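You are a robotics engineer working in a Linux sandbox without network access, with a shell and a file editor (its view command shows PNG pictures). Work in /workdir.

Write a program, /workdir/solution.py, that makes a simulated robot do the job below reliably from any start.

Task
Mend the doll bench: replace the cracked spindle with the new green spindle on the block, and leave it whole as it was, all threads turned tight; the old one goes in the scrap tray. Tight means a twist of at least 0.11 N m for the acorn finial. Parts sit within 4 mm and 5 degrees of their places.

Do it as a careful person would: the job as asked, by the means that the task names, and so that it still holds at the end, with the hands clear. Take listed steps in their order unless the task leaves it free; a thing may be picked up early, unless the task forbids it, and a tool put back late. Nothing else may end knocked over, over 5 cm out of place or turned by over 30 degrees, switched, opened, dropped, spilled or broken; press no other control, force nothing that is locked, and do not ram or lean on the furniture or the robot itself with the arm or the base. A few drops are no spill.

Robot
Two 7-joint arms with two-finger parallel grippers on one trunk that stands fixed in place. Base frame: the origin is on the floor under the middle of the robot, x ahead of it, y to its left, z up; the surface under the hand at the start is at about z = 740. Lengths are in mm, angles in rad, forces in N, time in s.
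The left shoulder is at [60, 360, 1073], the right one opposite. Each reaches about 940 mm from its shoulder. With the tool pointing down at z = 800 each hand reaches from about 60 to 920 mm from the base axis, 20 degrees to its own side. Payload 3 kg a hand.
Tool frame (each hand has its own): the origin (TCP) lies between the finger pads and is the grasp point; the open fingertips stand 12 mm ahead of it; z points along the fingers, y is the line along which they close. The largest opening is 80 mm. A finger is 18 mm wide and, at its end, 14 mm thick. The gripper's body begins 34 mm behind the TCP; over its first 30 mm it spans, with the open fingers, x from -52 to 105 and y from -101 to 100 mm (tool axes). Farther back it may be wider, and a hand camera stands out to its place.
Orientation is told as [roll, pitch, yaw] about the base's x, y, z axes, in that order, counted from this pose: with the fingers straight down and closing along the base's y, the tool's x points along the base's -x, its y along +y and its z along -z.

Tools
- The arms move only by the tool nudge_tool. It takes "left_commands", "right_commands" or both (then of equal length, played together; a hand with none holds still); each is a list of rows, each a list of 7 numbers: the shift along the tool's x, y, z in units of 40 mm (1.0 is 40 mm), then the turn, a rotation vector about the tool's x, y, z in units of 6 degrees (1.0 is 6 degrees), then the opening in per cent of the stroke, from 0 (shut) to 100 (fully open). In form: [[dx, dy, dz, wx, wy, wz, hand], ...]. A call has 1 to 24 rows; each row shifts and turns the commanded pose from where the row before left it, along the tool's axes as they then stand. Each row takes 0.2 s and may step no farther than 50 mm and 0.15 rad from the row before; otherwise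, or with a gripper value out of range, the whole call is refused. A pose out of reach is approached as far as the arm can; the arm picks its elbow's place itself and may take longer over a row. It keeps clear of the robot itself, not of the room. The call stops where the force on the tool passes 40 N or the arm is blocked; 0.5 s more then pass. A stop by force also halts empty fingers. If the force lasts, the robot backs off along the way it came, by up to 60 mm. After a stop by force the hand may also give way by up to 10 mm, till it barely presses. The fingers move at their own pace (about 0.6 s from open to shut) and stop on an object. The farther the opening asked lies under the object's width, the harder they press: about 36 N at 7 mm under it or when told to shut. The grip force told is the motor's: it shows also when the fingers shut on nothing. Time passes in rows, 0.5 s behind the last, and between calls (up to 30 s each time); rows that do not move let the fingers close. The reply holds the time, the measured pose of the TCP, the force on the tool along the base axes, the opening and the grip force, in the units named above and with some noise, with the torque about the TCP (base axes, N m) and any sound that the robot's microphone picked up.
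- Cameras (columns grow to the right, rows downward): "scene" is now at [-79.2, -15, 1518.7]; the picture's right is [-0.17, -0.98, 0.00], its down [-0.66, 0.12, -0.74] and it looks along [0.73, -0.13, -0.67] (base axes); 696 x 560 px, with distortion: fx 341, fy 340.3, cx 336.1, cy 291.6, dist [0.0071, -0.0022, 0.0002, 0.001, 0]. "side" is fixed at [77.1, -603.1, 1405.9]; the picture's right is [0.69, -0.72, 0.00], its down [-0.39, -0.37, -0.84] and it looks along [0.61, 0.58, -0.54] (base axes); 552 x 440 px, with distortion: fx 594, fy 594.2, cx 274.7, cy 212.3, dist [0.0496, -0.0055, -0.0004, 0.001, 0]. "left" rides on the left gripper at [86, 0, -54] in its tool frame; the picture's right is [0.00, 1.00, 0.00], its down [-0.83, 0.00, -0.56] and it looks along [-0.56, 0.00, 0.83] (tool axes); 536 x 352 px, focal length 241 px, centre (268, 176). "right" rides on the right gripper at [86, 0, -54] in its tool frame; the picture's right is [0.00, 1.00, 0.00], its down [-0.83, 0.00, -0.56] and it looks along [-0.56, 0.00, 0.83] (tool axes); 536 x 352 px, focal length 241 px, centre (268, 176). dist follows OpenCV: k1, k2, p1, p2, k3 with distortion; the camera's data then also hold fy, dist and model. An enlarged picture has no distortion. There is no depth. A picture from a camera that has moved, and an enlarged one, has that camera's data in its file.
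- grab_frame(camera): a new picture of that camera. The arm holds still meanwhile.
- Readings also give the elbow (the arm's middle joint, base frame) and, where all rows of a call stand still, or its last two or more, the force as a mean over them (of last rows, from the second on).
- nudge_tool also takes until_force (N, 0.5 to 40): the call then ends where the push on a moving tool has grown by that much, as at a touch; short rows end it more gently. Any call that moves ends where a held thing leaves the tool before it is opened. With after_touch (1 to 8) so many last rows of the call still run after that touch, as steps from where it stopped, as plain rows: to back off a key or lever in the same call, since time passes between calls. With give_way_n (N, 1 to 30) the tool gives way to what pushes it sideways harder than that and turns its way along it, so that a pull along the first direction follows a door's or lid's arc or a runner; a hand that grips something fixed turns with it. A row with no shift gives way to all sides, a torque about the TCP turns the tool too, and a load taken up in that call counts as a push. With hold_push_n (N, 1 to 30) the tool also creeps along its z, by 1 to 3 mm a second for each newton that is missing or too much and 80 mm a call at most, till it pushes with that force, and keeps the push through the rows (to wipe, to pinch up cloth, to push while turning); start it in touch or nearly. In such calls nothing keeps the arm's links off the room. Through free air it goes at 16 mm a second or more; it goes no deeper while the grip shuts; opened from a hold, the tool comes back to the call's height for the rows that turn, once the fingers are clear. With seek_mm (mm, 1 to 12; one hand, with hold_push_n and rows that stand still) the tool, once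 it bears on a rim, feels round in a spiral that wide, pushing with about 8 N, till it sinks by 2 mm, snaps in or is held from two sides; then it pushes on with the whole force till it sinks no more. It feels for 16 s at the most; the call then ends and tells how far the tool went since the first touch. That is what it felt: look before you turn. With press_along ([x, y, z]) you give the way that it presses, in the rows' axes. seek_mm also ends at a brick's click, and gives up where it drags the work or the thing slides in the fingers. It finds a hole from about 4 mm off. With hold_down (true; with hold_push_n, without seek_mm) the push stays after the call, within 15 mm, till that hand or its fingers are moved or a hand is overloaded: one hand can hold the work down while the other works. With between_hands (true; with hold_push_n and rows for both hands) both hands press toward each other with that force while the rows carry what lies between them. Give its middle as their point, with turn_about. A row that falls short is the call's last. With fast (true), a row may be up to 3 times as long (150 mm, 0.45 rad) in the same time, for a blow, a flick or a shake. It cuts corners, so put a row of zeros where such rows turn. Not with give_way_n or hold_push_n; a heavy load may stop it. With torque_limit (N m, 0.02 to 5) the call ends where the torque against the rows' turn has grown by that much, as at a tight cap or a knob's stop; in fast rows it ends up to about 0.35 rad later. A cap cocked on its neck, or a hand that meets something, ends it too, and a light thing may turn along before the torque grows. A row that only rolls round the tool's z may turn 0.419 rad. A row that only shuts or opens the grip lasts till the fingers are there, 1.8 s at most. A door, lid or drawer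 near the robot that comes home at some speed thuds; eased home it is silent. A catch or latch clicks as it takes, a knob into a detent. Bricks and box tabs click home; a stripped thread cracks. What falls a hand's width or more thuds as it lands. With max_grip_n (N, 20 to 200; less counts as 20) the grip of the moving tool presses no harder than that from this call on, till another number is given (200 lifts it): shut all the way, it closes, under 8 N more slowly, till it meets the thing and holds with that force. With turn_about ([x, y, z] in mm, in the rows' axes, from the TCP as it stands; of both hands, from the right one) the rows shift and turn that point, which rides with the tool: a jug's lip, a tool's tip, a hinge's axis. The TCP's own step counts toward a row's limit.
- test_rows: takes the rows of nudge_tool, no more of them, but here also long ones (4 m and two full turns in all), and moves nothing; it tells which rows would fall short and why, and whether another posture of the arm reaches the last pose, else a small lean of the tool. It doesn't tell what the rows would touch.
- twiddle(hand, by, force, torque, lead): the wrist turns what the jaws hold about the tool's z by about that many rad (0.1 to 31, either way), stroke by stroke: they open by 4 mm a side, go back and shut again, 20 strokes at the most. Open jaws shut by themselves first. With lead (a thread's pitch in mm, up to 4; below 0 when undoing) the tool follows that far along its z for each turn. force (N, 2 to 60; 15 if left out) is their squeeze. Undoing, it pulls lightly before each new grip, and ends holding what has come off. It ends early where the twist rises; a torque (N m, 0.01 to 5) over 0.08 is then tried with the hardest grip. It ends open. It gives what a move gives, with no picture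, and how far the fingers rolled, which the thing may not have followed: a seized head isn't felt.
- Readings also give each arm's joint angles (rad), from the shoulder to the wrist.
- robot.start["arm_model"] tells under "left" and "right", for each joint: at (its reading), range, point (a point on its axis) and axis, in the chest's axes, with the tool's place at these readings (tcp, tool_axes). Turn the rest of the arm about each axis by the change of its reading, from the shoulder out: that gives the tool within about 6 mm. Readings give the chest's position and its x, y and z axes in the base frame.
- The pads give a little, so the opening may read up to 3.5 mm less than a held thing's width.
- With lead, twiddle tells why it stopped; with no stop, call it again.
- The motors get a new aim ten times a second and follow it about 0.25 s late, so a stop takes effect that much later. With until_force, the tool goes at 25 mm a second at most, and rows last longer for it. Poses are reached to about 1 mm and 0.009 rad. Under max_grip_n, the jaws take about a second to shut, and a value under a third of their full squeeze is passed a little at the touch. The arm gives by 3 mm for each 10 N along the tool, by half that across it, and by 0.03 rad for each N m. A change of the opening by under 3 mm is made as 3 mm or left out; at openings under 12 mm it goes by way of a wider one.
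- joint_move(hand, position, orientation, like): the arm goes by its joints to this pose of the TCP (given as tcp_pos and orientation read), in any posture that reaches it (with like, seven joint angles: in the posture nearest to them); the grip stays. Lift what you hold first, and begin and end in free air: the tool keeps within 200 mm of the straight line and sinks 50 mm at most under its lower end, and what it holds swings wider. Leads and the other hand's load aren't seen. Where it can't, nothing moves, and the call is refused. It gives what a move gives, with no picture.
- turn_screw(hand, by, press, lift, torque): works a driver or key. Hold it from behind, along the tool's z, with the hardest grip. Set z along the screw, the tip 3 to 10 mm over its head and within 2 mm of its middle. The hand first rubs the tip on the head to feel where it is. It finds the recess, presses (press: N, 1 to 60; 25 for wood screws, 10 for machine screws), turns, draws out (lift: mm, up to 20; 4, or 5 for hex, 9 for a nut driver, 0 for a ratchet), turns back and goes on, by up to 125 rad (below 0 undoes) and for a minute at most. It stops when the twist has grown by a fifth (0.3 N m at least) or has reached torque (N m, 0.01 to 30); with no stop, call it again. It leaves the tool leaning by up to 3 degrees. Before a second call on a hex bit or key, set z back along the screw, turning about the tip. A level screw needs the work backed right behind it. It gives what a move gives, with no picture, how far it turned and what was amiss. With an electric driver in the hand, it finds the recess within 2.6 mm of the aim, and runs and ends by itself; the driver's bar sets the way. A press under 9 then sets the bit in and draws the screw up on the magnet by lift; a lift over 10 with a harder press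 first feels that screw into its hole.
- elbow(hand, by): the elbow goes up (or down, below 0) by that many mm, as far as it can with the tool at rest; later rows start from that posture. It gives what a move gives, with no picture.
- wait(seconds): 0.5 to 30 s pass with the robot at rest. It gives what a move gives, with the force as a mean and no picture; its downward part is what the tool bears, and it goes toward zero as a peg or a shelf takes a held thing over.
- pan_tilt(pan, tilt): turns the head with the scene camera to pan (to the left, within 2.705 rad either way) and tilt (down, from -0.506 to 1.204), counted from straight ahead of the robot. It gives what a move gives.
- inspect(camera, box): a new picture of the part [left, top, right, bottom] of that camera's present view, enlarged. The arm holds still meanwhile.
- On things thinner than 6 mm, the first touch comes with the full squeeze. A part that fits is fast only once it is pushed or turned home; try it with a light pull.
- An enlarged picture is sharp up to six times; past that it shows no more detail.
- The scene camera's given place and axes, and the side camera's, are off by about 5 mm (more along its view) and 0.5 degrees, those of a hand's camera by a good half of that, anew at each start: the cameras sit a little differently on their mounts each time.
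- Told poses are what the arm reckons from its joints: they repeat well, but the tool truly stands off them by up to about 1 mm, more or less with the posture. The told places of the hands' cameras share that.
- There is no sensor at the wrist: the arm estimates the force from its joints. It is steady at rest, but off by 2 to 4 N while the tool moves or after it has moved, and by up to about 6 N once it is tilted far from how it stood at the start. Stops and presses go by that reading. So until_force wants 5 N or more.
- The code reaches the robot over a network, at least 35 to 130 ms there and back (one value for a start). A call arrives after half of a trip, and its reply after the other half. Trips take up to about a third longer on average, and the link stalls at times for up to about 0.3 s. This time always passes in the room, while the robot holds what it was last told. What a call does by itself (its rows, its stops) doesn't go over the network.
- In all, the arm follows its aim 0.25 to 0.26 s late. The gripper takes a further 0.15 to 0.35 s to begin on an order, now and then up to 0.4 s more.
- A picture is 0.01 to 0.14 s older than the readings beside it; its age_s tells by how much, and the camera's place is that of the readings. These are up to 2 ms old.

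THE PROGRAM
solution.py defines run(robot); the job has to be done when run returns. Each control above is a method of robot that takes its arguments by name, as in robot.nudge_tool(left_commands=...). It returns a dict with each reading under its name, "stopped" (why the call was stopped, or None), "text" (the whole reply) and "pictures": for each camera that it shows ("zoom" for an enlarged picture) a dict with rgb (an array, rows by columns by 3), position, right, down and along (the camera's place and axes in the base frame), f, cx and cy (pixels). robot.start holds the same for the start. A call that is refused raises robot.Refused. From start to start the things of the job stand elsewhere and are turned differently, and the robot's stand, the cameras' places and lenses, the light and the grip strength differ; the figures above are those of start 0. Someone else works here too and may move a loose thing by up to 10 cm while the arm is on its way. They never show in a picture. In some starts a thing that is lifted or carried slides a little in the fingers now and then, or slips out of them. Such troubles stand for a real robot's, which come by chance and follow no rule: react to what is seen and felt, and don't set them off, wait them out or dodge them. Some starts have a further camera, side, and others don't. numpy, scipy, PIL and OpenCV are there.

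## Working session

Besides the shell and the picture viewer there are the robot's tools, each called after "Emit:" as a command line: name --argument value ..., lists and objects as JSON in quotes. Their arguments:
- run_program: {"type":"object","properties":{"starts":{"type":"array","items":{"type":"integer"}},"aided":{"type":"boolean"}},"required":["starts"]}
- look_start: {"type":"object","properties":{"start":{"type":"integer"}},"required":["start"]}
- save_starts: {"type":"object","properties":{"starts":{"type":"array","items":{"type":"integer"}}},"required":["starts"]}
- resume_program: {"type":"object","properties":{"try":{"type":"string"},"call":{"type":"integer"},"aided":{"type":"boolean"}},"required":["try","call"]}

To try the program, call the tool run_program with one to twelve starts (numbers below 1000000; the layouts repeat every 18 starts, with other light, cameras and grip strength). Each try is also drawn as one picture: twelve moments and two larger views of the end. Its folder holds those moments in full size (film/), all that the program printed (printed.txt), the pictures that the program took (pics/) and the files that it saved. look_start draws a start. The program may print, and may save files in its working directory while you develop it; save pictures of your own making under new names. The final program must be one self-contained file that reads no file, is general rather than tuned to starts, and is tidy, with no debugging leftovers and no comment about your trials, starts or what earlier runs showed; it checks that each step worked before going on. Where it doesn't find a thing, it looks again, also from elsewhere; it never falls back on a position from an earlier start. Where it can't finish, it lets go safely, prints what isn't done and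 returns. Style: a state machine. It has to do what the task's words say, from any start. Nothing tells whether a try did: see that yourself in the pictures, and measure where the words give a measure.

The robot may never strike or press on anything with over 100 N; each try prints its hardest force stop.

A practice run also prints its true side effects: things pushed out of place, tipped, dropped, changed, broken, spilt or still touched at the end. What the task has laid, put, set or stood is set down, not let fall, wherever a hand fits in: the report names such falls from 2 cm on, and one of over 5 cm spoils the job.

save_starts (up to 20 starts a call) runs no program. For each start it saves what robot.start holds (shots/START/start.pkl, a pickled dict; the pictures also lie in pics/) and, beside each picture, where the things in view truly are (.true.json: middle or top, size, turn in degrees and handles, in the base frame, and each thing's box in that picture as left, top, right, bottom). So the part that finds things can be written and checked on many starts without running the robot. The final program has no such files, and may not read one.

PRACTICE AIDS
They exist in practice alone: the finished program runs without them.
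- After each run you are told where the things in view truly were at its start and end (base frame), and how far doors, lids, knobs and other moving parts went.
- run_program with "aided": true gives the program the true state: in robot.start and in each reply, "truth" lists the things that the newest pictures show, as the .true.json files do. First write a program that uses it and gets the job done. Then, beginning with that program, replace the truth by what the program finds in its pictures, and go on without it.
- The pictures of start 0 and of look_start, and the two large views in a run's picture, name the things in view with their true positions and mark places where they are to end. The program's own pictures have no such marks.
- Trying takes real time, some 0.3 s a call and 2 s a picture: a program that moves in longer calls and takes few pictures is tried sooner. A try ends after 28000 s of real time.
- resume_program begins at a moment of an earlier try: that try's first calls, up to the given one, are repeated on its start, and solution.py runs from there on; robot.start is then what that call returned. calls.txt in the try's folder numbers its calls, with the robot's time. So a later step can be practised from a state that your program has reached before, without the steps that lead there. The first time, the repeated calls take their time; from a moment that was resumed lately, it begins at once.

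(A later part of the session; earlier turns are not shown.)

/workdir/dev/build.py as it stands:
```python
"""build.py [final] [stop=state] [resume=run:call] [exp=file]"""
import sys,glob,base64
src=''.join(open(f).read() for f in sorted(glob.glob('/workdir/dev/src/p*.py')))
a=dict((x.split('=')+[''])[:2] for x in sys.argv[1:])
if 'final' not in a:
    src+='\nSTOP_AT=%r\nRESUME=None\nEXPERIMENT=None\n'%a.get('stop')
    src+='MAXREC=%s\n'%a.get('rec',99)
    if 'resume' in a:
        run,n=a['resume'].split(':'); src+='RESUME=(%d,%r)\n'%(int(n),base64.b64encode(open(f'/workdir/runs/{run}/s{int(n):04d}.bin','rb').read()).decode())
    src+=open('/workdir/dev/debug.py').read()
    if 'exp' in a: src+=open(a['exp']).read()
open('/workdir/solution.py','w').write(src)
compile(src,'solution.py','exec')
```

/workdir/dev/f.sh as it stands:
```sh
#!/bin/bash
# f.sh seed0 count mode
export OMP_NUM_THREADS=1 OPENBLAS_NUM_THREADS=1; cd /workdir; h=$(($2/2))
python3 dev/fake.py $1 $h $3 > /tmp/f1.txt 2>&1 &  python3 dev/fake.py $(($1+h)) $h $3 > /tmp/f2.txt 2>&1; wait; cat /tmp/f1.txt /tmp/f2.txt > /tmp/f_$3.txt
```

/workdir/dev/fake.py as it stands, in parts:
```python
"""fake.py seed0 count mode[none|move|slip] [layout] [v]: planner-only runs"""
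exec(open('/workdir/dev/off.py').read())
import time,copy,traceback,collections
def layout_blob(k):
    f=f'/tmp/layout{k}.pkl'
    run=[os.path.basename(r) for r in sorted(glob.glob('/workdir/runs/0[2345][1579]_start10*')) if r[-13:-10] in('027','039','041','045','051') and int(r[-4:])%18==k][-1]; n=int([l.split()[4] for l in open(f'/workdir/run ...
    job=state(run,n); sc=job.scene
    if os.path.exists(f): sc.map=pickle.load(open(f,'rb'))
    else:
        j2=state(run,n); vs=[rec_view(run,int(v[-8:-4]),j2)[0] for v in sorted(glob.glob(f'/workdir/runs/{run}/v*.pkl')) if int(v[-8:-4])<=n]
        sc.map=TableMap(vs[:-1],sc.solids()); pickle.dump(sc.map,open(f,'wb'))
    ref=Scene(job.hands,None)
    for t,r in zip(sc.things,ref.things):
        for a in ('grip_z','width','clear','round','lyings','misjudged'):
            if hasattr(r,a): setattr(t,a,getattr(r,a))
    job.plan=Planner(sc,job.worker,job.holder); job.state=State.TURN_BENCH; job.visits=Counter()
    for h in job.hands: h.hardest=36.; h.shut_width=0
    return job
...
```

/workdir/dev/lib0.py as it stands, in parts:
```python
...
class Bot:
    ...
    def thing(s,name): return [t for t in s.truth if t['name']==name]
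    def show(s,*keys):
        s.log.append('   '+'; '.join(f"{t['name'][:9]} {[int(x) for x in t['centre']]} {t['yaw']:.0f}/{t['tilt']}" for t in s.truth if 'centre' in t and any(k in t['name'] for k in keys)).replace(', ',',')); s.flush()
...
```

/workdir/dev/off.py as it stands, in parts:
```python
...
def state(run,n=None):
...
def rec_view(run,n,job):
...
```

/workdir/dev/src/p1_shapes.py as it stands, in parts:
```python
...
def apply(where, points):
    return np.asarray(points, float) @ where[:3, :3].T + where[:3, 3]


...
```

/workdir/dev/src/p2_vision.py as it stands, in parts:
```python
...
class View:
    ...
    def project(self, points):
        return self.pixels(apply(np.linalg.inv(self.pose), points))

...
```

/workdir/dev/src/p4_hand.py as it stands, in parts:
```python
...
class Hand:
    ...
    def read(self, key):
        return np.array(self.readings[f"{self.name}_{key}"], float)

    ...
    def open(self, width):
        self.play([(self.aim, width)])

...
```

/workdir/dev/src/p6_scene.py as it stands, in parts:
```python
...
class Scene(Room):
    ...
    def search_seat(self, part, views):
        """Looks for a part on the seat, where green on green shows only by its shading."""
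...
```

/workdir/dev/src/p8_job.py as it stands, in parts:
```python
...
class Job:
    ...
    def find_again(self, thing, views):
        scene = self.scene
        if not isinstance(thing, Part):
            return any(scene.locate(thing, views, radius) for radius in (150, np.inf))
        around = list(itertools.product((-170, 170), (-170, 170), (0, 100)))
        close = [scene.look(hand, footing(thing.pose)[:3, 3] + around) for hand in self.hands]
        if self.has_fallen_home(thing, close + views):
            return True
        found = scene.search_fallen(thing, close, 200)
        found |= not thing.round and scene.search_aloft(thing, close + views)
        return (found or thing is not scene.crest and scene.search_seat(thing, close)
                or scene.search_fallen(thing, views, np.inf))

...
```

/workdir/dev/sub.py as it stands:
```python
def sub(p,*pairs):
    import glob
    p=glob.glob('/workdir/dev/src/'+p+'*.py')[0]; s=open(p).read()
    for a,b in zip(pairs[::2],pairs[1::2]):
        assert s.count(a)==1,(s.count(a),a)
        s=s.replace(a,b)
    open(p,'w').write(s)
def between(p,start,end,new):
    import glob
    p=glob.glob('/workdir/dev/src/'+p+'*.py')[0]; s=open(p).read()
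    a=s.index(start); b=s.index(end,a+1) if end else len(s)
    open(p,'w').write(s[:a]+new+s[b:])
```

View /workdir/pics/show.png

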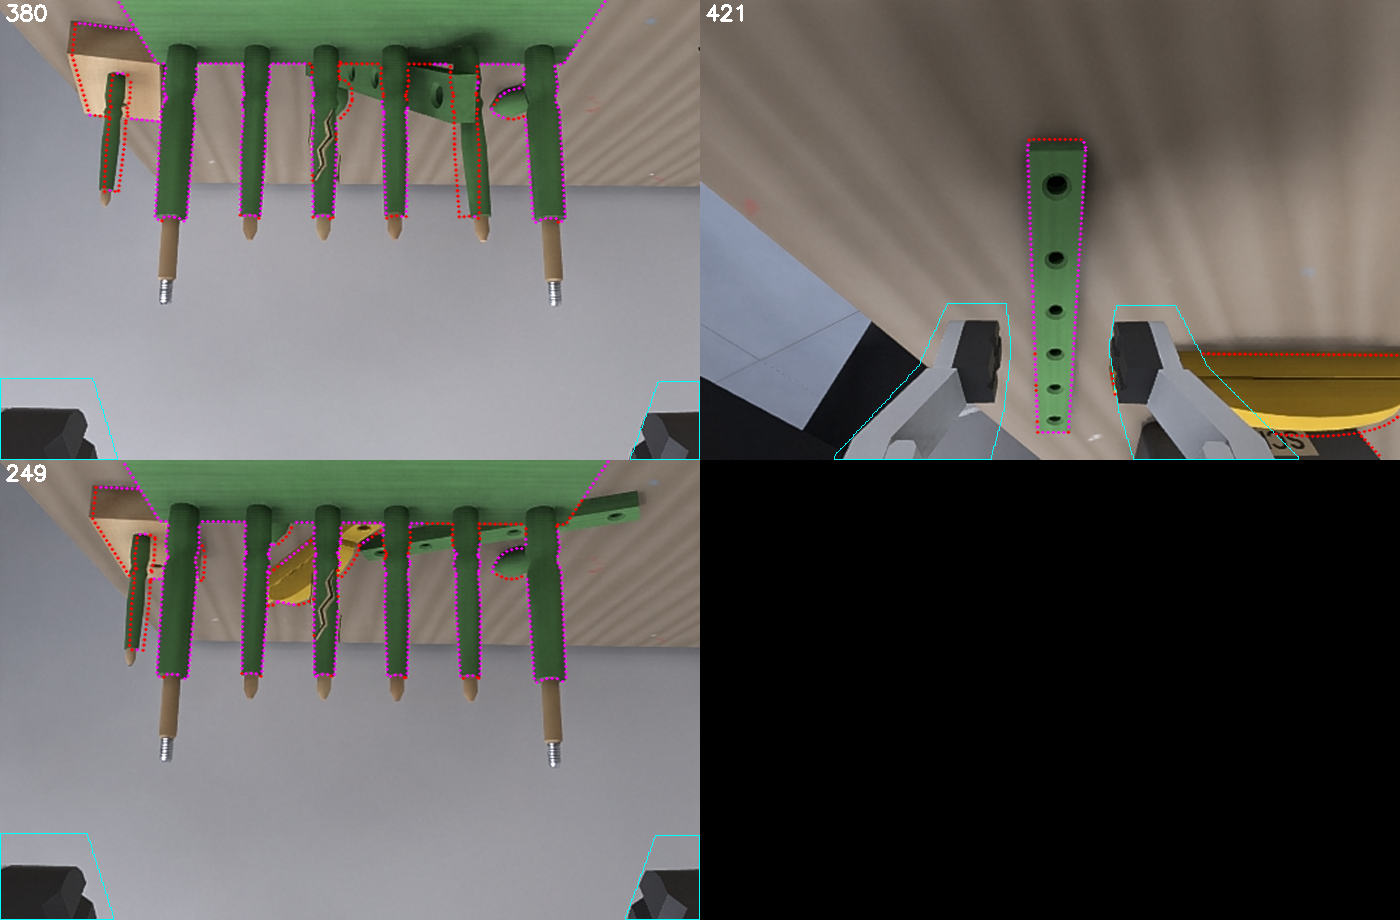

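```bash
cd /workdir && cat > dev/t31.py <<'E'
exec(open('/workdir/dev/off.py').read())
ims=[]
for run,n in (('078_start2068',258),('078_start2068',324),('080_start2068',421),('080_start2068',501)):
    import glob
    ns=sorted(int(f[-8:-4]) for f in glob.glob(f'/workdir/runs/{run}/v*.pkl')); n=min(ns,key=lambda k:abs(k-n))
    job=state(run); v,rgb,r=rec_view(run,n,job); rail=job.scene.rail
    xs,ys=np.meshgrid(np.arange(-105,105,0.15),np.arange(-14,14,0.15))
    P=apply(rail.pose,np.stack([xs,ys,xs*0+12],-1).reshape(-1,3)); uv=v.project(P).reshape(*xs.shape,2).astype(np.float32)
    im=cv2.remap(rgb[...,::-1].copy(),uv[...,0],uv[...,1],cv2.INTER_CUBIC); cv2.putText(im,f'{run} {n}',(5,20),0,0.6,(255,255,255),2); ims.append(im)
cv2.imwrite('/workdir/pics/show.png',np.vstack(ims))
E
python3 dev/t31.py
```

```text
(no output)
```

View /workdir/pics/show.png

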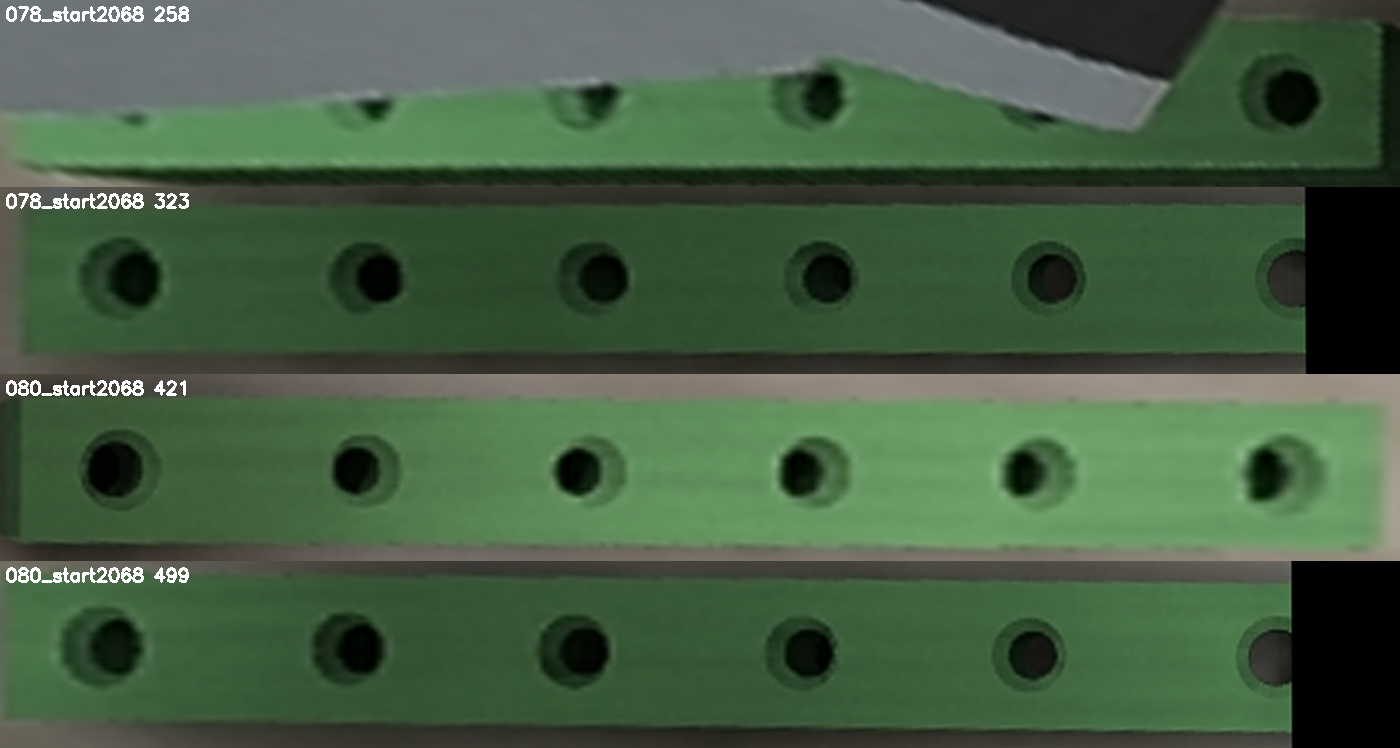

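```bash
cd /workdir && python3 - <<'E'
exec(open('dev/sub.py').read())
sub('p8','''        return (found or thing is not scene.crest and scene.search_seat(thing, close)
''','''        return (found or thing.round and scene.search_seat(thing, close)
''')
E
diff dev/src_bak_0500/p8_job.py dev/src/p8_job.py; diff dev/src_bak_0500/p6_scene.py dev/src/p6_scene.py | head -70; time dev/f.sh 0 18 none; cut -c1-150 /tmp/f_none.txt | tail -20
```

```text
28c28
< HOLD_FORCE = 28
---
> LIGHT_HOLD, FIRM_HOLD = 22, 28          # on the seat: against a twist, and against a pull
194,195c194,198
<         return (self.has_fallen_home(thing, close + views) or scene.search_fallen(thing, close, 200)
<                 or thing.round and scene.search_seat(thing, close)
---
>         if self.has_fallen_home(thing, close + views):
>             return True
>         found = scene.search_fallen(thing, close, 200)
>         found |= not thing.round and scene.search_aloft(thing, close + views)
>         return (found or thing.round and scene.search_seat(thing, close)
200c203
<     def hold(self, spot):
---
>     def hold(self, spot, force=LIGHT_HOLD):
204c207
<         if in_place and hand.read("wrist_force")[2] > HOLD_FORCE - 12:
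---
>         if in_place and hand.read("wrist_force")[2] > force - 12:
220,221c223,224
<         hand.push(HOLD_FORCE, hold_down=True)
<         if hand.read("wrist_force")[2] < HOLD_FORCE - 12 or abs(hand.pose[2, 3] - on[2, 3]) > 5:
---
>         hand.push(force, hold_down=True)
>         if hand.read("wrist_force")[2] < force - 12 or abs(hand.pose[2, 3] - on[2, 3]) > 5:
326c329
<         """Grips a part where it is."""
---
>         """Grips a part where it is; shutting, the jaws turn it square to them."""
330,332c333,336
<         yaw = yaw_of(part.pose) if part.round else heading(part.pose[:3, 0])
<         backward = np.cos(yaw_of(goal) - yaw) < 0 and not (part.round and stands(part.pose))
<         square = tool_pose(goal[:3, 3], yaw + np.pi * backward, tilt_of(goal))
---
>         ground = part.pose @ part.underside(part.pose)
>         over = np.linalg.inv(ground) @ goal
>         backward = np.cos(yaw_of(over)) < 0 and not (part.round and stands(part.pose))
>         square = ground @ tool_pose(over[:3, 3], np.pi * backward, tilt_of(over))
656c660
<             self.hold(self.plan.pull_spot)
---
>             self.hold(self.plan.pull_spot, FIRM_HOLD)
136,139c136
<         """Looks for a part that may stand or lie on the table or the block.
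< 
<         The ends of a board look alike, so it is taken to point about as it did before.
<         """
---
>         """Looks for a part that may stand or lie on the table or the block."""
152,155c149,167
<         if best is not None:
<             backward = not part.round and best[:3, 0] @ part.pose[:3, 0] < 0
<             part.settle(best @ turn("z", np.pi * backward))
<         return best is not None
---
>         return part.turns_up(best)
> 
>     def search_aloft(self, board, views):
>         """Looks for a board on top of something or leaning on it, if it shows more clearly so."""
>         spots, others = spots_near(board.pose, 200), self.background(board, [self.tray, self.stand])
>         support = fit(board.shape, board.pose, views, np.zeros(6), others, 3).support
>         best = Fit(None, max(support + 0.12, 0.6), 0)
>         perches = [pose(UP * height) for height in (16, 32, 48, SEAT_Z)]
>         perches += [pose(UP * 100 * pitch) @ turn("y", pitch) for pitch in (0.2, 0.5)]
>         for perch, rest in itertools.product(perches, board.fallen_rests()[:2]):
>             floor = TABLE_Z + perch[2, 3]
>             over = [solid for solid in others if solid.corners[:, 2].max() > floor + 1]
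>             for guess in candidates(placed(board.shape, perch @ rest), views, spots, over, 4):
>                 result = fit(board.shape, guess @ perch @ rest, views, ALOFT, over, 30)
>                 heights = apply(result.pose, board.skin)[:, 2] - TABLE_Z
>                 aloft = heights.min() > -5 and heights.mean() > 16
>                 if aloft and result.support > best.support + 0.01 and result.count > 150:
>                     best = result
>         return board.turns_up(best.pose)
172,174c184
<         if best is not None:
<             part.settle(best)
<         return best is not None
---
>         return part.turns_up(best)
0 L0 OK 14s rows2530 home0/0 
1 L1 OK 15s rows2595 home0/0 
2 L2 OK 16s rows2628 home0/0 
3 L3 OK 14s rows2448 home1/0 
4 L4 OK 15s rows2596 home1/0 
5 L5 OK 14s rows2587 home0/0 
6 L6 OK 14s rows2522 home0/0 
7 L7 OK 13s rows2483 home1/0 
8 L8 OK 14s rows2509 home0/0 
9 L9 OK 15s rows2605 home1/0 
10 L10 OK 15s rows2457 home0/0 
11 L11 OK 14s rows2500 home0/0 
12 L12 OK 13s rows2522 home0/0 
13 L13 OK 18s rows2692 home1/0 
14 L14 OK 14s rows2545 home0/0 
15 L15 OK 20s rows2502 home1/0 
16 L16 OK 13s rows2436 home1/0 
17 L17 OK 16s rows2579 home0/0 
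real	2m26.880s
user	4m25.711s
sys	0m3.011s
```

```bash
cd /workdir && timeout 570 dev/f.sh 100 36 slip; cut -c1-170 /tmp/f_slip.txt | grep -c OK; cut -c1-200 /tmp/f_slip.txt | grep -v " OK " | tail
```

```text
36
```

```bash
cd /workdir && python3 dev/build.py final && awk 'length>100' solution.py | wc -l; python3 -m pyflakes solution.py 2>&1 | head; cp -r dev/src dev/src_bak_0700; wc -l solution.py; tail -3 solution.py
```

```text
0
python3.13: No module named pyflakes
2433 solution.py

def run(robot):
    Job(robot).run()
```

Emit:
run_program --starts '[1105,1106,1107,1108,1110,1111,1112,1113,1114,1115,1116,1117]'

```text
start 1105: the program ran to its end; ended at 834 s after 435 calls; force stops 0; side effects: none; picture: runs/081_start1105/film.png
truly, at the start (base frame, mm): doll bench seat middle [722.0, -269.0, 841.0], turned -151.0 degrees; green spindle middle [782.0, -273.0, 857.0], turned -151.0 degrees; green spindle middle [752.0, -289.0, 857.0], turned -151.0 degrees; green spindle middle [748.0, -467.0, 806.0], turned -119.0 degrees; green spindle middle [693.0, -322.0, 857.0], turned -151.0 degrees; spindle rail middle [738.0, -298.0, 907.0], turned -151.0 degrees; yellow crest board middle [738.0, -298.0, 933.0], turned -151.0 degrees; acorn finial middle [814.0, -255.0, 946.0], turned -151.0 degrees; acorn finial middle [661.0, -341.0, 946.0], turned -151.0 degrees; cracked spindle middle [723.0, -306.0, 857.0], turned -151.0 degrees; doll scrap top [734.0, -28.0, 744.0], turned 171.0 degrees
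truly, at the end (base frame, mm): doll bench seat middle [722.0, -269.0, 841.0], turned -151.0 degrees; green spindle middle [783.0, -272.0, 857.0], turned -151.0 degrees; green spindle middle [753.0, -289.0, 857.0], turned -151.0 degrees; green spindle middle [724.0, -306.0, 857.0], turned -111.0 degrees; green spindle middle [694.0, -323.0, 857.0], turned -151.0 degrees; spindle rail middle [738.0, -298.0, 907.0], turned -151.0 degrees; yellow crest board middle [739.0, -298.0, 933.0], turned -151.0 degrees; acorn finial middle [815.0, -254.0, 946.0], turned -139.0 degrees; acorn finial middle [662.0, -341.0, 946.0], turned 138.0 degrees; cracked spindle middle [733.0, -27.0, 750.0], turned -102.0 degrees; doll scrap top [738.0, -28.0, 744.0], turned 171.0 degrees
The bench is mended.

start 1106: the program ran to its end; ended at 990 s after 542 calls; force stops 0; side effects: none; picture: runs/081_start1106/film.png
truly, at the start (base frame, mm): doll bench seat middle [737.0, -203.0, 841.0], turned -99.0 degrees; green spindle middle [777.0, -157.0, 857.0], turned -99.0 degrees; green spindle middle [772.0, -191.0, 857.0], turned -99.0 degrees; green spindle middle [789.0, -402.0, 806.0], turned -69.0 degrees; green spindle middle [762.0, -258.0, 857.0], turned -99.0 degrees; spindle rail middle [769.0, -208.0, 907.0], turned -99.0 degrees; yellow crest board middle [769.0, -208.0, 933.0], turned -99.0 degrees; acorn finial middle [782.0, -121.0, 946.0], turned -99.0 degrees; acorn finial middle [756.0, -295.0, 946.0], turned -99.0 degrees; cracked spindle middle [767.0, -224.0, 857.0], turned -99.0 degrees; doll scrap top [707.0, 141.0, 744.0], turned -121.0 degrees
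truly, at the end (base frame, mm): doll bench seat middle [738.0, -201.0, 841.0], turned -99.0 degrees; green spindle middle [778.0, -156.0, 857.0], turned -99.0 degrees; green spindle middle [773.0, -189.0, 857.0], turned -99.0 degrees; green spindle middle [768.0, -223.0, 857.0], turned 30.0 degrees; green spindle middle [763.0, -257.0, 857.0], turned -99.0 degrees; spindle rail middle [770.0, -207.0, 907.0], turned -99.0 degrees; yellow crest board middle [770.0, -206.0, 933.0], turned -99.0 degrees; acorn finial middle [784.0, -119.0, 946.0], turned 178.0 degrees; acorn finial middle [757.0, -293.0, 946.0], turned -146.0 degrees; cracked spindle middle [718.0, 134.0, 750.0], turned -54.0 degrees; doll scrap top [710.0, 143.0, 744.0], turned -121.0 degrees
truly, parts that move: kit box inner wall turns from 90 (shut) to 0 (open) degrees: -0 at the start, -0 to -0 on the way, -0 at the end
Trying to fit the new spindle, the rail, the crest board and the finials: the right hand was stopped: stopped in row 13 (right hand): the held thing left the tool; the commanded pose is now the measured one.
Trying to fetch a part that has gone astray: neither hand can get at the rail.
The bench is mended.

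start 1107: the program ran to its end; ended at 839 s after 438 calls; force stops 1, the hardest at 40 N; side effects: none; picture: runs/081_start1107/film.png
truly, at the start (base frame, mm): doll bench seat middle [558.0, -110.0, 841.0], turned -121.0 degrees; green spindle middle [612.0, -83.0, 857.0], turned -121.0 degrees; green spindle middle [595.0, -112.0, 857.0], turned -121.0 degrees; green spindle middle [588.0, -417.0, 806.0], turned -102.0 degrees; green spindle middle [560.0, -170.0, 857.0], turned -121.0 degrees; spindle rail middle [586.0, -127.0, 907.0], turned -121.0 degrees; yellow crest board middle [586.0, -127.0, 933.0], turned -121.0 degrees; acorn finial middle [631.0, -51.0, 946.0], turned -121.0 degrees; acorn finial middle [541.0, -202.0, 946.0], turned -121.0 degrees; cracked spindle middle [577.0, -141.0, 857.0], turned -121.0 degrees; doll scrap top [625.0, 142.0, 744.0], turned -80.0 degrees; block middle [582.0, -444.0, 752.0], turned -102.0 degrees; scrap tray middle [625.0, 142.0, 756.0], turned -80.0 degrees
truly, at the end (base frame, mm): doll bench seat middle [560.0, -112.0, 841.0], turned -121.0 degrees; green spindle middle [614.0, -85.0, 857.0], turned -121.0 degrees; green spindle middle [597.0, -114.0, 857.0], turned -121.0 degrees; green spindle middle [579.0, -143.0, 857.0], turned 8.0 degrees; green spindle middle [562.0, -172.0, 857.0], turned -121.0 degrees; spindle rail middle [588.0, -129.0, 907.0], turned -121.0 degrees; yellow crest board middle [588.0, -129.0, 933.0], turned -121.0 degrees; acorn finial middle [634.0, -53.0, 946.0], turned 114.0 degrees; acorn finial middle [542.0, -204.0, 946.0], turned -160.0 degrees; cracked spindle middle [626.0, 145.0, 750.0], turned 6.0 degrees; doll scrap top [625.0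, 146.0, 744.0], turned -80.0 degrees; red jar middle [475.0, 420.0, 755.0], turned -90.0 degrees
truly, parts that move: kit box inner wall turns from 90 (shut) to 0 (open) degrees: -0 at the start, -0 to -0 on the way, -0 at the end
The bench is mended.

start 1108: the program ran to its end; ended at 868 s after 444 calls; force stops 0; side effects: none; picture: runs/081_start1108/film.png
truly, at the start (base frame, mm): doll bench seat middle [597.0, -136.0, 841.0], turned -117.0 degrees; green spindle middle [649.0, -105.0, 857.0], turned -117.0 degrees; green spindle middle [634.0, -135.0, 857.0], turned -117.0 degrees; green spindle middle [509.0, -316.0, 806.0], turned -69.0 degrees; green spindle middle [603.0, -196.0, 857.0], turned -117.0 degrees; spindle rail middle [626.0, -150.0, 907.0], turned -117.0 degrees; yellow crest board middle [626.0, -150.0, 933.0], turned -117.0 degrees; acorn finial middle [666.0, -72.0, 946.0], turned -117.0 degrees; acorn finial middle [586.0, -229.0, 946.0], turned -117.0 degrees; cracked spindle middle [619.0, -165.0, 857.0], turned -117.0 degrees; doll scrap top [576.0, 99.0, 744.0], turned -48.0 degrees; scrap tray middle [576.0, 99.0, 756.0], turned -48.0 degrees
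truly, at the end (base frame, mm): doll bench seat middle [598.0, -136.0, 841.0], turned -117.0 degrees; green spindle middle [651.0, -105.0, 857.0], turned -117.0 degrees; green spindle middle [635.0, -135.0, 857.0], turned -117.0 degrees; green spindle middle [620.0, -165.0, 857.0], turned 12.0 degrees; green spindle middle [604.0, -196.0, 857.0], turned -117.0 degrees; spindle rail middle [627.0, -150.0, 907.0], turned -117.0 degrees; yellow crest board middle [627.0, -151.0, 933.0], turned -117.0 degrees; acorn finial middle [668.0, -72.0, 946.0], turned 141.0 degrees; acorn finial middle [587.0, -229.0, 946.0], turned 18.0 degrees; cracked spindle middle [578.0, 98.0, 750.0], turned -141.0 degrees; doll scrap top [578.0, 96.0, 744.0], turned -48.0 degrees; red jar middle [475.0, 520.0, 755.0], turned -90.0 degrees
The bench is mended.

start 1110: the program ran to its end; ended at 913 s after 495 calls; force stops 1, the hardest at 40 N; side effects: none; picture: runs/081_start1110/film.png
truly, at the start (base frame, mm): doll bench seat middle [676.0, -241.0, 841.0], turned -94.0 degrees; green spindle middle [712.0, -192.0, 857.0], turned -94.0 degrees; green spindle middle [709.0, -226.0, 857.0], turned -94.0 degrees; green spindle middle [669.0, -451.0, 806.0], turned -113.0 degrees; green spindle middle [704.0, -294.0, 857.0], turned -94.0 degrees; spindle rail middle [708.0, -243.0, 907.0], turned -94.0 degrees; yellow crest board middle [708.0, -243.0, 933.0], turned -94.0 degrees; acorn finial middle [714.0, -155.0, 946.0], turned -94.0 degrees; acorn finial middle [702.0, -331.0, 946.0], turned -94.0 degrees; cracked spindle middle [707.0, -260.0, 857.0], turned -94.0 degrees; doll scrap top [665.0, 1.0, 744.0], turned -87.0 degrees; block middle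 [658.0, -477.0, 752.0], turned -113.0 degrees
truly, at the end (base frame, mm): doll bench seat middle [677.0, -240.0, 841.0], turned -94.0 degrees; green spindle middle [713.0, -191.0, 857.0], turned -94.0 degrees; green spindle middle [710.0, -225.0, 857.0], turned -94.0 degrees; green spindle middle [708.0, -259.0, 857.0], turned 26.0 degrees; green spindle middle [705.0, -293.0, 857.0], turned -94.0 degrees; spindle rail middle [709.0, -242.0, 907.0], turned -94.0 degrees; yellow crest board middle [709.0, -242.0, 933.0], turned -94.0 degrees; acorn finial middle [716.0, -154.0, 946.0], turned -43.0 degrees; acorn finial middle [702.0, -330.0, 946.0], turned 38.0 degrees; cracked spindle middle [664.0, 0.0, 750.0], turned 179.0 degrees; doll scrap top [665.0, -3.0, 744.0], turned -87.0 degrees
Trying to fit the new spindle, the rail, the crest board and the finials: the rail doesn't stand as it was left.
The bench is mended.

start 1111: the program ran to its end; ended at 997 s after 529 calls; force stops 0; side effects: none; picture: runs/081_start1111/film.png
truly, at the start (base frame, mm): doll bench seat middle [687.0, 73.0, 841.0], turned -82.0 degrees; green spindle middle [712.0, 128.0, 857.0], turned -82.0 degrees; green spindle middle [716.0, 94.0, 857.0], turned -82.0 degrees; green spindle middle [600.0, -206.0, 806.0], turned -80.0 degrees; green spindle middle [726.0, 27.0, 857.0], turned -82.0 degrees; spindle rail middle [719.0, 77.0, 907.0], turned -82.0 degrees; yellow crest board middle [719.0, 77.0, 933.0], turned -82.0 degrees; acorn finial middle [707.0, 164.0, 946.0], turned -82.0 degrees; acorn finial middle [731.0, -10.0, 946.0], turned -82.0 degrees; cracked spindle middle [721.0, 60.0, 857.0], turned -82.0 degrees; doll scrap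 top [854.0, 132.0, 744.0], turned -176.0 degrees
truly, at the end (base frame, mm): doll bench seat middle [685.0, 73.0, 841.0], turned -82.0 degrees; green spindle middle [711.0, 128.0, 857.0], turned -82.0 degrees; green spindle middle [715.0, 94.0, 857.0], turned -82.0 degrees; green spindle middle [720.0, 60.0, 857.0], turned 48.0 degrees; green spindle middle [724.0, 27.0, 857.0], turned -82.0 degrees; spindle rail middle [718.0, 77.0, 907.0], turned -83.0 degrees; yellow crest board middle [717.0, 77.0, 933.0], turned -82.0 degrees; acorn finial middle [706.0, 165.0, 946.0], turned 54.0 degrees; acorn finial middle [729.0, -10.0, 946.0], turned -115.0 degrees; cracked spindle middle [835.0, 146.0, 750.0], turned -122.0 degrees; doll scrap top [854.0, 132.0, 744.0], turned -176.0 degrees
Trying to fit the new spindle, the rail, the crest board and the finials: the right hand was stopped: stopped in row 7 (right hand): the held thing left the tool; the commanded pose is now the measured one.
Trying to fit the new spindle, the rail, the crest board and the finials: the right hand was stopped: stopped in row 21 (right hand): the held thing left the tool; the commanded pose is now the measured one.
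Trying to fetch a part that has gone astray: the finial rests otherwise than it seemed.
The bench is mended.

start 1112: the program ran to its end; ended at 1031 s after 552 calls; force stops 0; side effects: none; picture: runs/081_start1112/film.png
truly, at the start (base frame, mm): doll bench seat middle [693.0, -178.0, 841.0], turned -103.0 degrees; green spindle middle [736.0, -136.0, 857.0], turned -103.0 degrees; green spindle middle [728.0, -169.0, 857.0], turned -103.0 degrees; green spindle middle [636.0, -367.0, 806.0], turned -121.0 degrees; green spindle middle [713.0, -236.0, 857.0], turned -103.0 degrees; spindle rail middle [725.0, -186.0, 907.0], turned -103.0 degrees; yellow crest board middle [725.0, -186.0, 933.0], turned -103.0 degrees; acorn finial middle [745.0, -100.0, 946.0], turned -103.0 degrees; acorn finial middle [704.0, -272.0, 946.0], turned -103.0 degrees; cracked spindle middle [721.0, -202.0, 857.0], turned -103.0 degrees; doll scrap top [644.0, 194.0, 744.0], turned -114.0 degrees; scrap tray middle [644.0, 194.0, 756.0], turned -114.0 degrees; block middle [621.0, -391.0, 752.0], turned -121.0 degrees
truly, at the end (base frame, mm): doll bench seat middle [694.0, -179.0, 841.0], turned -103.0 degrees; green spindle middle [737.0, -136.0, 857.0], turned -103.0 degrees; green spindle middle [730.0, -169.0, 857.0], turned -103.0 degrees; green spindle middle [722.0, -203.0, 857.0], turned -33.0 degrees; green spindle middle [714.0, -236.0, 857.0], turned -103.0 degrees; spindle rail middle [725.0, -186.0, 907.0], turned -103.0 degrees; yellow crest board middle [726.0, -186.0, 933.0], turned -103.0 degrees; acorn finial middle [746.0, -100.0, 946.0], turned -14.0 degrees; acorn finial middle [706.0, -272.0, 946.0], turned 180.0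 degrees; cracked spindle middle [659.0, 190.0, 750.0], turned -47.0 degrees; doll scrap top [652.0, 201.0, 744.0], turned -113.0 degrees
truly, parts that move: kit box inner wall turns from 90 (shut) to 0 (open) degrees: -0 at the start, -0 to -0 on the way, -0 at the end
Trying to take off the finials, the crest board and the rail: the right hand was stopped: stopped in row 11 (right hand): the held thing left the tool; the commanded pose is now the measured one.
Trying to fetch a part that has gone astray: the finial rests otherwise than it seemed.
The bench is mended.

start 1113: the program ran to its end; ended at 839 s after 433 calls; force stops 0; side effects: none; picture: runs/081_start1113/film.png
truly, at the start (base frame, mm): doll bench seat middle [725.0, -58.0, 841.0], turned -131.0 degrees; green spindle middle [783.0, -41.0, 857.0], turned -131.0 degrees; green spindle middle [760.0, -66.0, 857.0], turned -131.0 degrees; green spindle middle [626.0, -368.0, 806.0], turned -107.0 degrees; green spindle middle [716.0, -118.0, 857.0], turned -131.0 degrees; spindle rail middle [749.0, -79.0, 907.0], turned -131.0 degrees; yellow crest board middle [749.0, -79.0, 933.0], turned -131.0 degrees; acorn finial middle [807.0, -13.0, 946.0], turned -131.0 degrees; acorn finial middle [691.0, -145.0, 946.0], turned -131.0 degrees; cracked spindle middle [738.0, -92.0, 857.0], turned -131.0 degrees; doll scrap top [688.0, 216.0, 744.0], turned -105.0 degrees; scrap tray middle [688.0, 216.0, 756.0], turned -105.0 degrees; block middle [618.0, -395.0, 752.0], turned -107.0 degrees
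truly, at the end (base frame, mm): doll bench seat middle [726.0, -59.0, 841.0], turned -131.0 degrees; green spindle middle [784.0, -42.0, 857.0], turned -131.0 degrees; green spindle middle [761.0, -67.0, 857.0], turned -131.0 degrees; green spindle middle [739.0, -93.0, 857.0], turned -32.0 degrees; green spindle middle [716.0, -118.0, 857.0], turned -131.0 degrees; spindle rail middle [750.0, -80.0, 907.0], turned -132.0 degrees; yellow crest board middle [750.0, -80.0, 933.0], turned -131.0 degrees; acorn finial middle [808.0, -14.0, 946.0], turned 149.0 degrees; acorn finial middle [692.0, -146.0, 946.0], turned -27.0 degrees; cracked spindle middle [688.0, 219.0, 750.0], turned 162.0 degrees; doll scrap top [688.0, 216.0, 744.0], turned -105.0 degrees
truly, parts that move: kit box inner wall turns from 90 (shut) to 0 (open) degrees: -0 at the start, -0 to -0 on the way, -0 at the end
Trying to take off the finials, the crest board and the rail: the crest board is no longer held.
The bench is mended.

start 1114: the program ran to its end; ended at 813 s after 420 calls; force stops 0; side effects: none; picture: runs/081_start1114/film.png
truly, at the start (base frame, mm): doll bench seat middle [799.0, -245.0, 841.0], turned -106.0 degrees; green spindle middle [845.0, -205.0, 857.0], turned -106.0 degrees; green spindle middle [835.0, -237.0, 857.0], turned -106.0 degrees; green spindle middle [524.0, -326.0, 806.0], turned -94.0 degrees; green spindle middle [817.0, -303.0, 857.0], turned -106.0 degrees; spindle rail middle [831.0, -254.0, 907.0], turned -106.0 degrees; yellow crest board middle [831.0, -254.0, 933.0], turned -106.0 degrees; acorn finial middle [854.0, -169.0, 946.0], turned -106.0 degrees; acorn finial middle [807.0, -338.0, 946.0], turned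 -106.0 degrees; cracked spindle middle [826.0, -270.0, 857.0], turned -106.0 degrees; doll scrap top [591.0, 26.0, 744.0], turned 151.0 degrees; block middle [522.0, -354.0, 752.0], turned -94.0 degrees; scrap tray middle [591.0, 26.0, 756.0], turned 151.0 degrees
truly, at the end (base frame, mm): doll bench seat middle [801.0, -244.0, 841.0], turned -106.0 degrees; green spindle middle [847.0, -204.0, 857.0], turned -106.0 degrees; green spindle middle [837.0, -237.0, 857.0], turned -106.0 degrees; green spindle middle [828.0, -270.0, 857.0], turned -25.0 degrees; green spindle middle [819.0, -302.0, 857.0], turned -106.0 degrees; spindle rail middle [832.0, -253.0, 907.0], turned -106.0 degrees; yellow crest board middle [832.0, -253.0, 933.0], turned -106.0 degrees; acorn finial middle [857.0, -168.0, 946.0], turned -38.0 degrees; acorn finial middle [809.0, -338.0, 946.0], turned 156.0 degrees; cracked spindle middle [589.0, 29.0, 750.0], turned 58.0 degrees; doll scrap top [587.0, 29.0, 744.0], turned 151.0 degrees
The bench is mended.

start 1115: the program ran to its end; ended at 1089 s after 601 calls; force stops 1, the hardest at 40 N; side effects: none; picture: runs/081_start1115/film.png
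truly, at the start (base frame, mm): doll bench seat middle [551.0, -179.0, 841.0], turned -61.0 degrees; green spindle middle [555.0, -119.0, 857.0], turned -61.0 degrees; green spindle middle [572.0, -148.0, 857.0], turned -61.0 degrees; green spindle middle [465.0, -377.0, 806.0], turned -117.0 degrees; green spindle middle [604.0, -208.0, 857.0], turned -61.0 degrees; spindle rail middle [580.0, -163.0, 907.0], turned -61.0 degrees; yellow crest board middle [580.0, -163.0, 933.0], turned -61.0 degrees; acorn finial middle [537.0, -86.0, 946.0], turned -61.0 degrees; acorn finial middle [622.0, -240.0, 946.0], turned -61.0 degrees; cracked spindle middle [588.0, -178.0, 857.0], turned -61.0 degrees; doll scrap top [572.0, 51.0, 744.0], turned 128.0 degrees
truly, at the end (base frame, mm): doll bench seat middle [553.0, -179.0, 841.0], turned -61.0 degrees; green spindle middle [556.0, -118.0, 857.0], turned -61.0 degrees; green spindle middle [573.0, -148.0, 857.0], turned -61.0 degrees; green spindle middle [589.0, -178.0, 857.0], turned 20.0 degrees; green spindle middle [606.0, -208.0, 857.0], turned -61.0 degrees; spindle rail middle [581.0, -163.0, 907.0], turned -61.0 degrees; yellow crest board middle [581.0, -163.0, 933.0], turned -61.0 degrees; acorn finial middle [539.0, -86.0, 946.0], turned -73.0 degrees; acorn finial middle [623.0, -240.0, 946.0], turned 172.0 degrees; cracked spindle middle [573.0, 54.0, 750.0], turned -145.0 degrees; doll scrap top [577.0, 47.0, 744.0], turned 128.0 degrees; block middle [452.0, -402.0, 752.0], turned -117.0 degrees; red jar middle [475.0, 470.0, 755.0], turned -90.0 degrees
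Trying to take off the finials, the crest board and the rail: the right hand was stopped: stopped in row 9 (right hand): the held thing left the tool; the commanded pose is now the measured one.
Trying to fit the new spindle, the rail, the crest board and the finials: the right hand was stopped: stopped in row 17 (right hand): the held thing left the tool; the commanded pose is now the measured one.
Trying to fetch a part that has gone astray: neither hand can get at the finial.
Trying to fetch a part that has gone astray: the finial rests otherwise than it seemed.
Trying to fetch a part that has gone astray: the finial rests otherwise than it seemed.
The bench is mended.

start 1116: the program ran to its end; ended at 815 s after 426 calls; force stops 0; side effects: none; picture: runs/081_start1116/film.png
truly, at the start (base frame, mm): doll bench seat middle [657.0, -184.0, 841.0], turned -39.0 degrees; green spindle middle [638.0, -126.0, 857.0], turned -39.0 degrees; green spindle middle [665.0, -148.0, 857.0], turned -39.0 degrees; green spindle middle [636.0, -427.0, 806.0], turned -113.0 degrees; green spindle middle [717.0, -191.0, 857.0], turned -39.0 degrees; spindle rail middle [678.0, -158.0, 907.0], turned -39.0 degrees; yellow crest board middle [678.0, -158.0, 933.0], turned -39.0 degrees; acorn finial middle [610.0, -103.0, 946.0], turned -39.0 degrees; acorn finial middle [746.0, -214.0, 946.0], turned -39.0 degrees; cracked spindle middle [691.0, -169.0, 857.0], turned -39.0 degrees; doll scrap top [668.0, 129.0, 744.0], turned -57.0 degrees; scrap tray middle [668.0, 129.0, 756.0], turned -57.0 degrees
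truly, at the end (base frame, mm): doll bench seat middle [658.0, -181.0, 841.0], turned -39.0 degrees; green spindle middle [640.0, -124.0, 857.0], turned -39.0 degrees; green spindle middle [666.0, -146.0, 857.0], turned -39.0 degrees; green spindle middle [692.0, -167.0, 857.0], turned 50.0 degrees; green spindle middle [719.0, -189.0, 857.0], turned -39.0 degrees; spindle rail middle [679.0, -157.0, 907.0], turned -39.0 degrees; yellow crest board middle [679.0, -156.0, 933.0], turned -39.0 degrees; acorn finial middle [611.0, -101.0, 946.0], turned 17.0 degrees; acorn finial middle [747.0, -212.0, 946.0], turned -137.0 degrees; cracked spindle middle [670.0, 128.0, 750.0], turned -150.0 degrees; doll scrap top [670.0, 127.0, 744.0], turned -57.0 degrees
The bench is mended.

start 1117: the program ran to its end; ended at 873 s after 456 calls; force stops 1, the hardest at 40 N; side effects: none; picture: runs/081_start1117/film.png
truly, at the start (base frame, mm): doll bench seat middle [570.0, -192.0, 841.0], turned -81.0 degrees; green spindle middle [593.0, -137.0, 857.0], turned -81.0 degrees; green spindle middle [599.0, -170.0, 857.0], turned -81.0 degrees; green spindle middle [658.0, -365.0, 806.0], turned -80.0 degrees; green spindle middle [610.0, -238.0, 857.0], turned -81.0 degrees; spindle rail middle [602.0, -187.0, 907.0], turned -81.0 degrees; yellow crest board middle [602.0, -187.0, 933.0], turned -81.0 degrees; acorn finial middle [588.0, -100.0, 946.0], turned -81.0 degrees; acorn finial middle [616.0, -274.0, 946.0], turned -81.0 degrees; cracked spindle middle [604.0, -204.0, 857.0], turned -81.0 degrees; doll scrap top [738.0, -115.0, 744.0], turned -91.0 degrees; block middle [662.0, -393.0, 752.0], turned -80.0 degrees
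truly, at the end (base frame, mm): doll bench seat middle [570.0, -192.0, 841.0], turned -81.0 degrees; green spindle middle [595.0, -136.0, 857.0], turned -81.0 degrees; green spindle middle [600.0, -170.0, 857.0], turned -81.0 degrees; green spindle middle [605.0, -204.0, 857.0], turned -41.0 degrees; green spindle middle [610.0, -237.0, 857.0], turned -81.0 degrees; spindle rail middle [602.0, -187.0, 907.0], turned -81.0 degrees; yellow crest board middle [603.0, -187.0, 933.0], turned -81.0 degrees; acorn finial middle [589.0, -100.0, 946.0], turned -41.0 degrees; acorn finial middle [616.0, -274.0, 946.0], turned 52.0 degrees; cracked spindle middle [738.0, -117.0, 750.0], turned 176.0 degrees; doll scrap top [738.0, -120.0, 744.0], turned -91.0 degrees; red jar middle [525.0, 470.0, 755.0], turned -90.0 degrees
Trying to tighten the finials: the stroke was stopped: stopped in row 10 (left hand): the force on the tool passed its limit at 40 N (the readings are from after the stop); the commanded pose is now the measured one.
The bench is mended.
```

```bash
cd /workdir; ls runs/081_start1117 runs/081_start1117/pics | head -20; grep -n -i "40 N\|force on" runs/081_start1117/calls.txt runs/076_start1109/calls.txt runs/081_start11{07,10,15}/calls.txt | cut -c1-300; sed -n 1,5p runs/081_start1117/calls.txt | cut -c1-300; cat dev/fin.py
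```

```text
runs/081_start1117:
calls.txt
film
film.png
pics
printed.txt
solution.py

runs/081_start1117/pics:
000_left.json
000_left.png
000_right.json
000_right.png
000_scene.json
000_scene.png
000_side.json
000_side.png
003_left.json
003_left.png
004_right.json
1 2.2 s nudge_tool
2 3.6 s nudge_tool
3 3.6 s grab_frame
4 3.7 s grab_frame
5 3.8 s grab_frame
"""helpers to replay pictures of final-build runs: fview(run,n,cams,width), survey(run) -> scene,views,cams"""
exec(open('/workdir/dev/off.py').read())
def fpic(run,n):
    f=glob.glob(f'/workdir/runs/{run}/pics/{n:03d}_*.png')[0]; p=json.load(open(f[:-4]+'.json')); p['rgb']=cv2.imread(f)[...,::-1]
    return f.split('_')[-1][:-4],p
MOUNT=pose((86,0,-54),np.array([[0,1,0],[-0.829,0,-0.559],[-0.559,0,0.829]]).T)
def fcams():
    cams={}
    for k in ('left','right','scene'):
        c=cams[k]=object.__new__(Camera); c.error=np.zeros(6); c.name=k
    return cams
def fview(run,n,cams,width=80,name=None):
    k,p=fpic(run,n); k=name or k
    if k=='zoom': k='left' if p['position'][1]>-100 else 'right'
    v=View(cams[k],p,[] if k=='scene' else placed(finger_solids(width),told_pose(p)@np.linalg.inv(MOUNT)),[]); v.rgb=p['rgb']; return v
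def picnums(run): return [(int(os.path.basename(f).split('_')[0]),f.split('_')[-1][:-4]) for f in sorted(glob.glob(f'/workdir/runs/{run}/pics/*.png'))]
def survey(run,study=True):
    cams=fcams(); ns=[x for x in picnums(run) if x[0]]; sc=Scene([],cams['scene']); views=[fview(run,n,cams) for n,_ in ns[:3]]
    sc.search_bench(views); sc.search(sc.tray,views); sc.search(sc.stand,views)
    if study:
        for n,k in ns[3:]:
            if k=='zoom': break
            views.append(fview(run,n,cams,60))
        sc.track(sc.bench,views,12,list(cams.values())); [sc.track(t,views,8) for t in (sc.tray,sc.new)]
    sc.map=TableMap(views,sc.solids())
    return sc,views,cams
```

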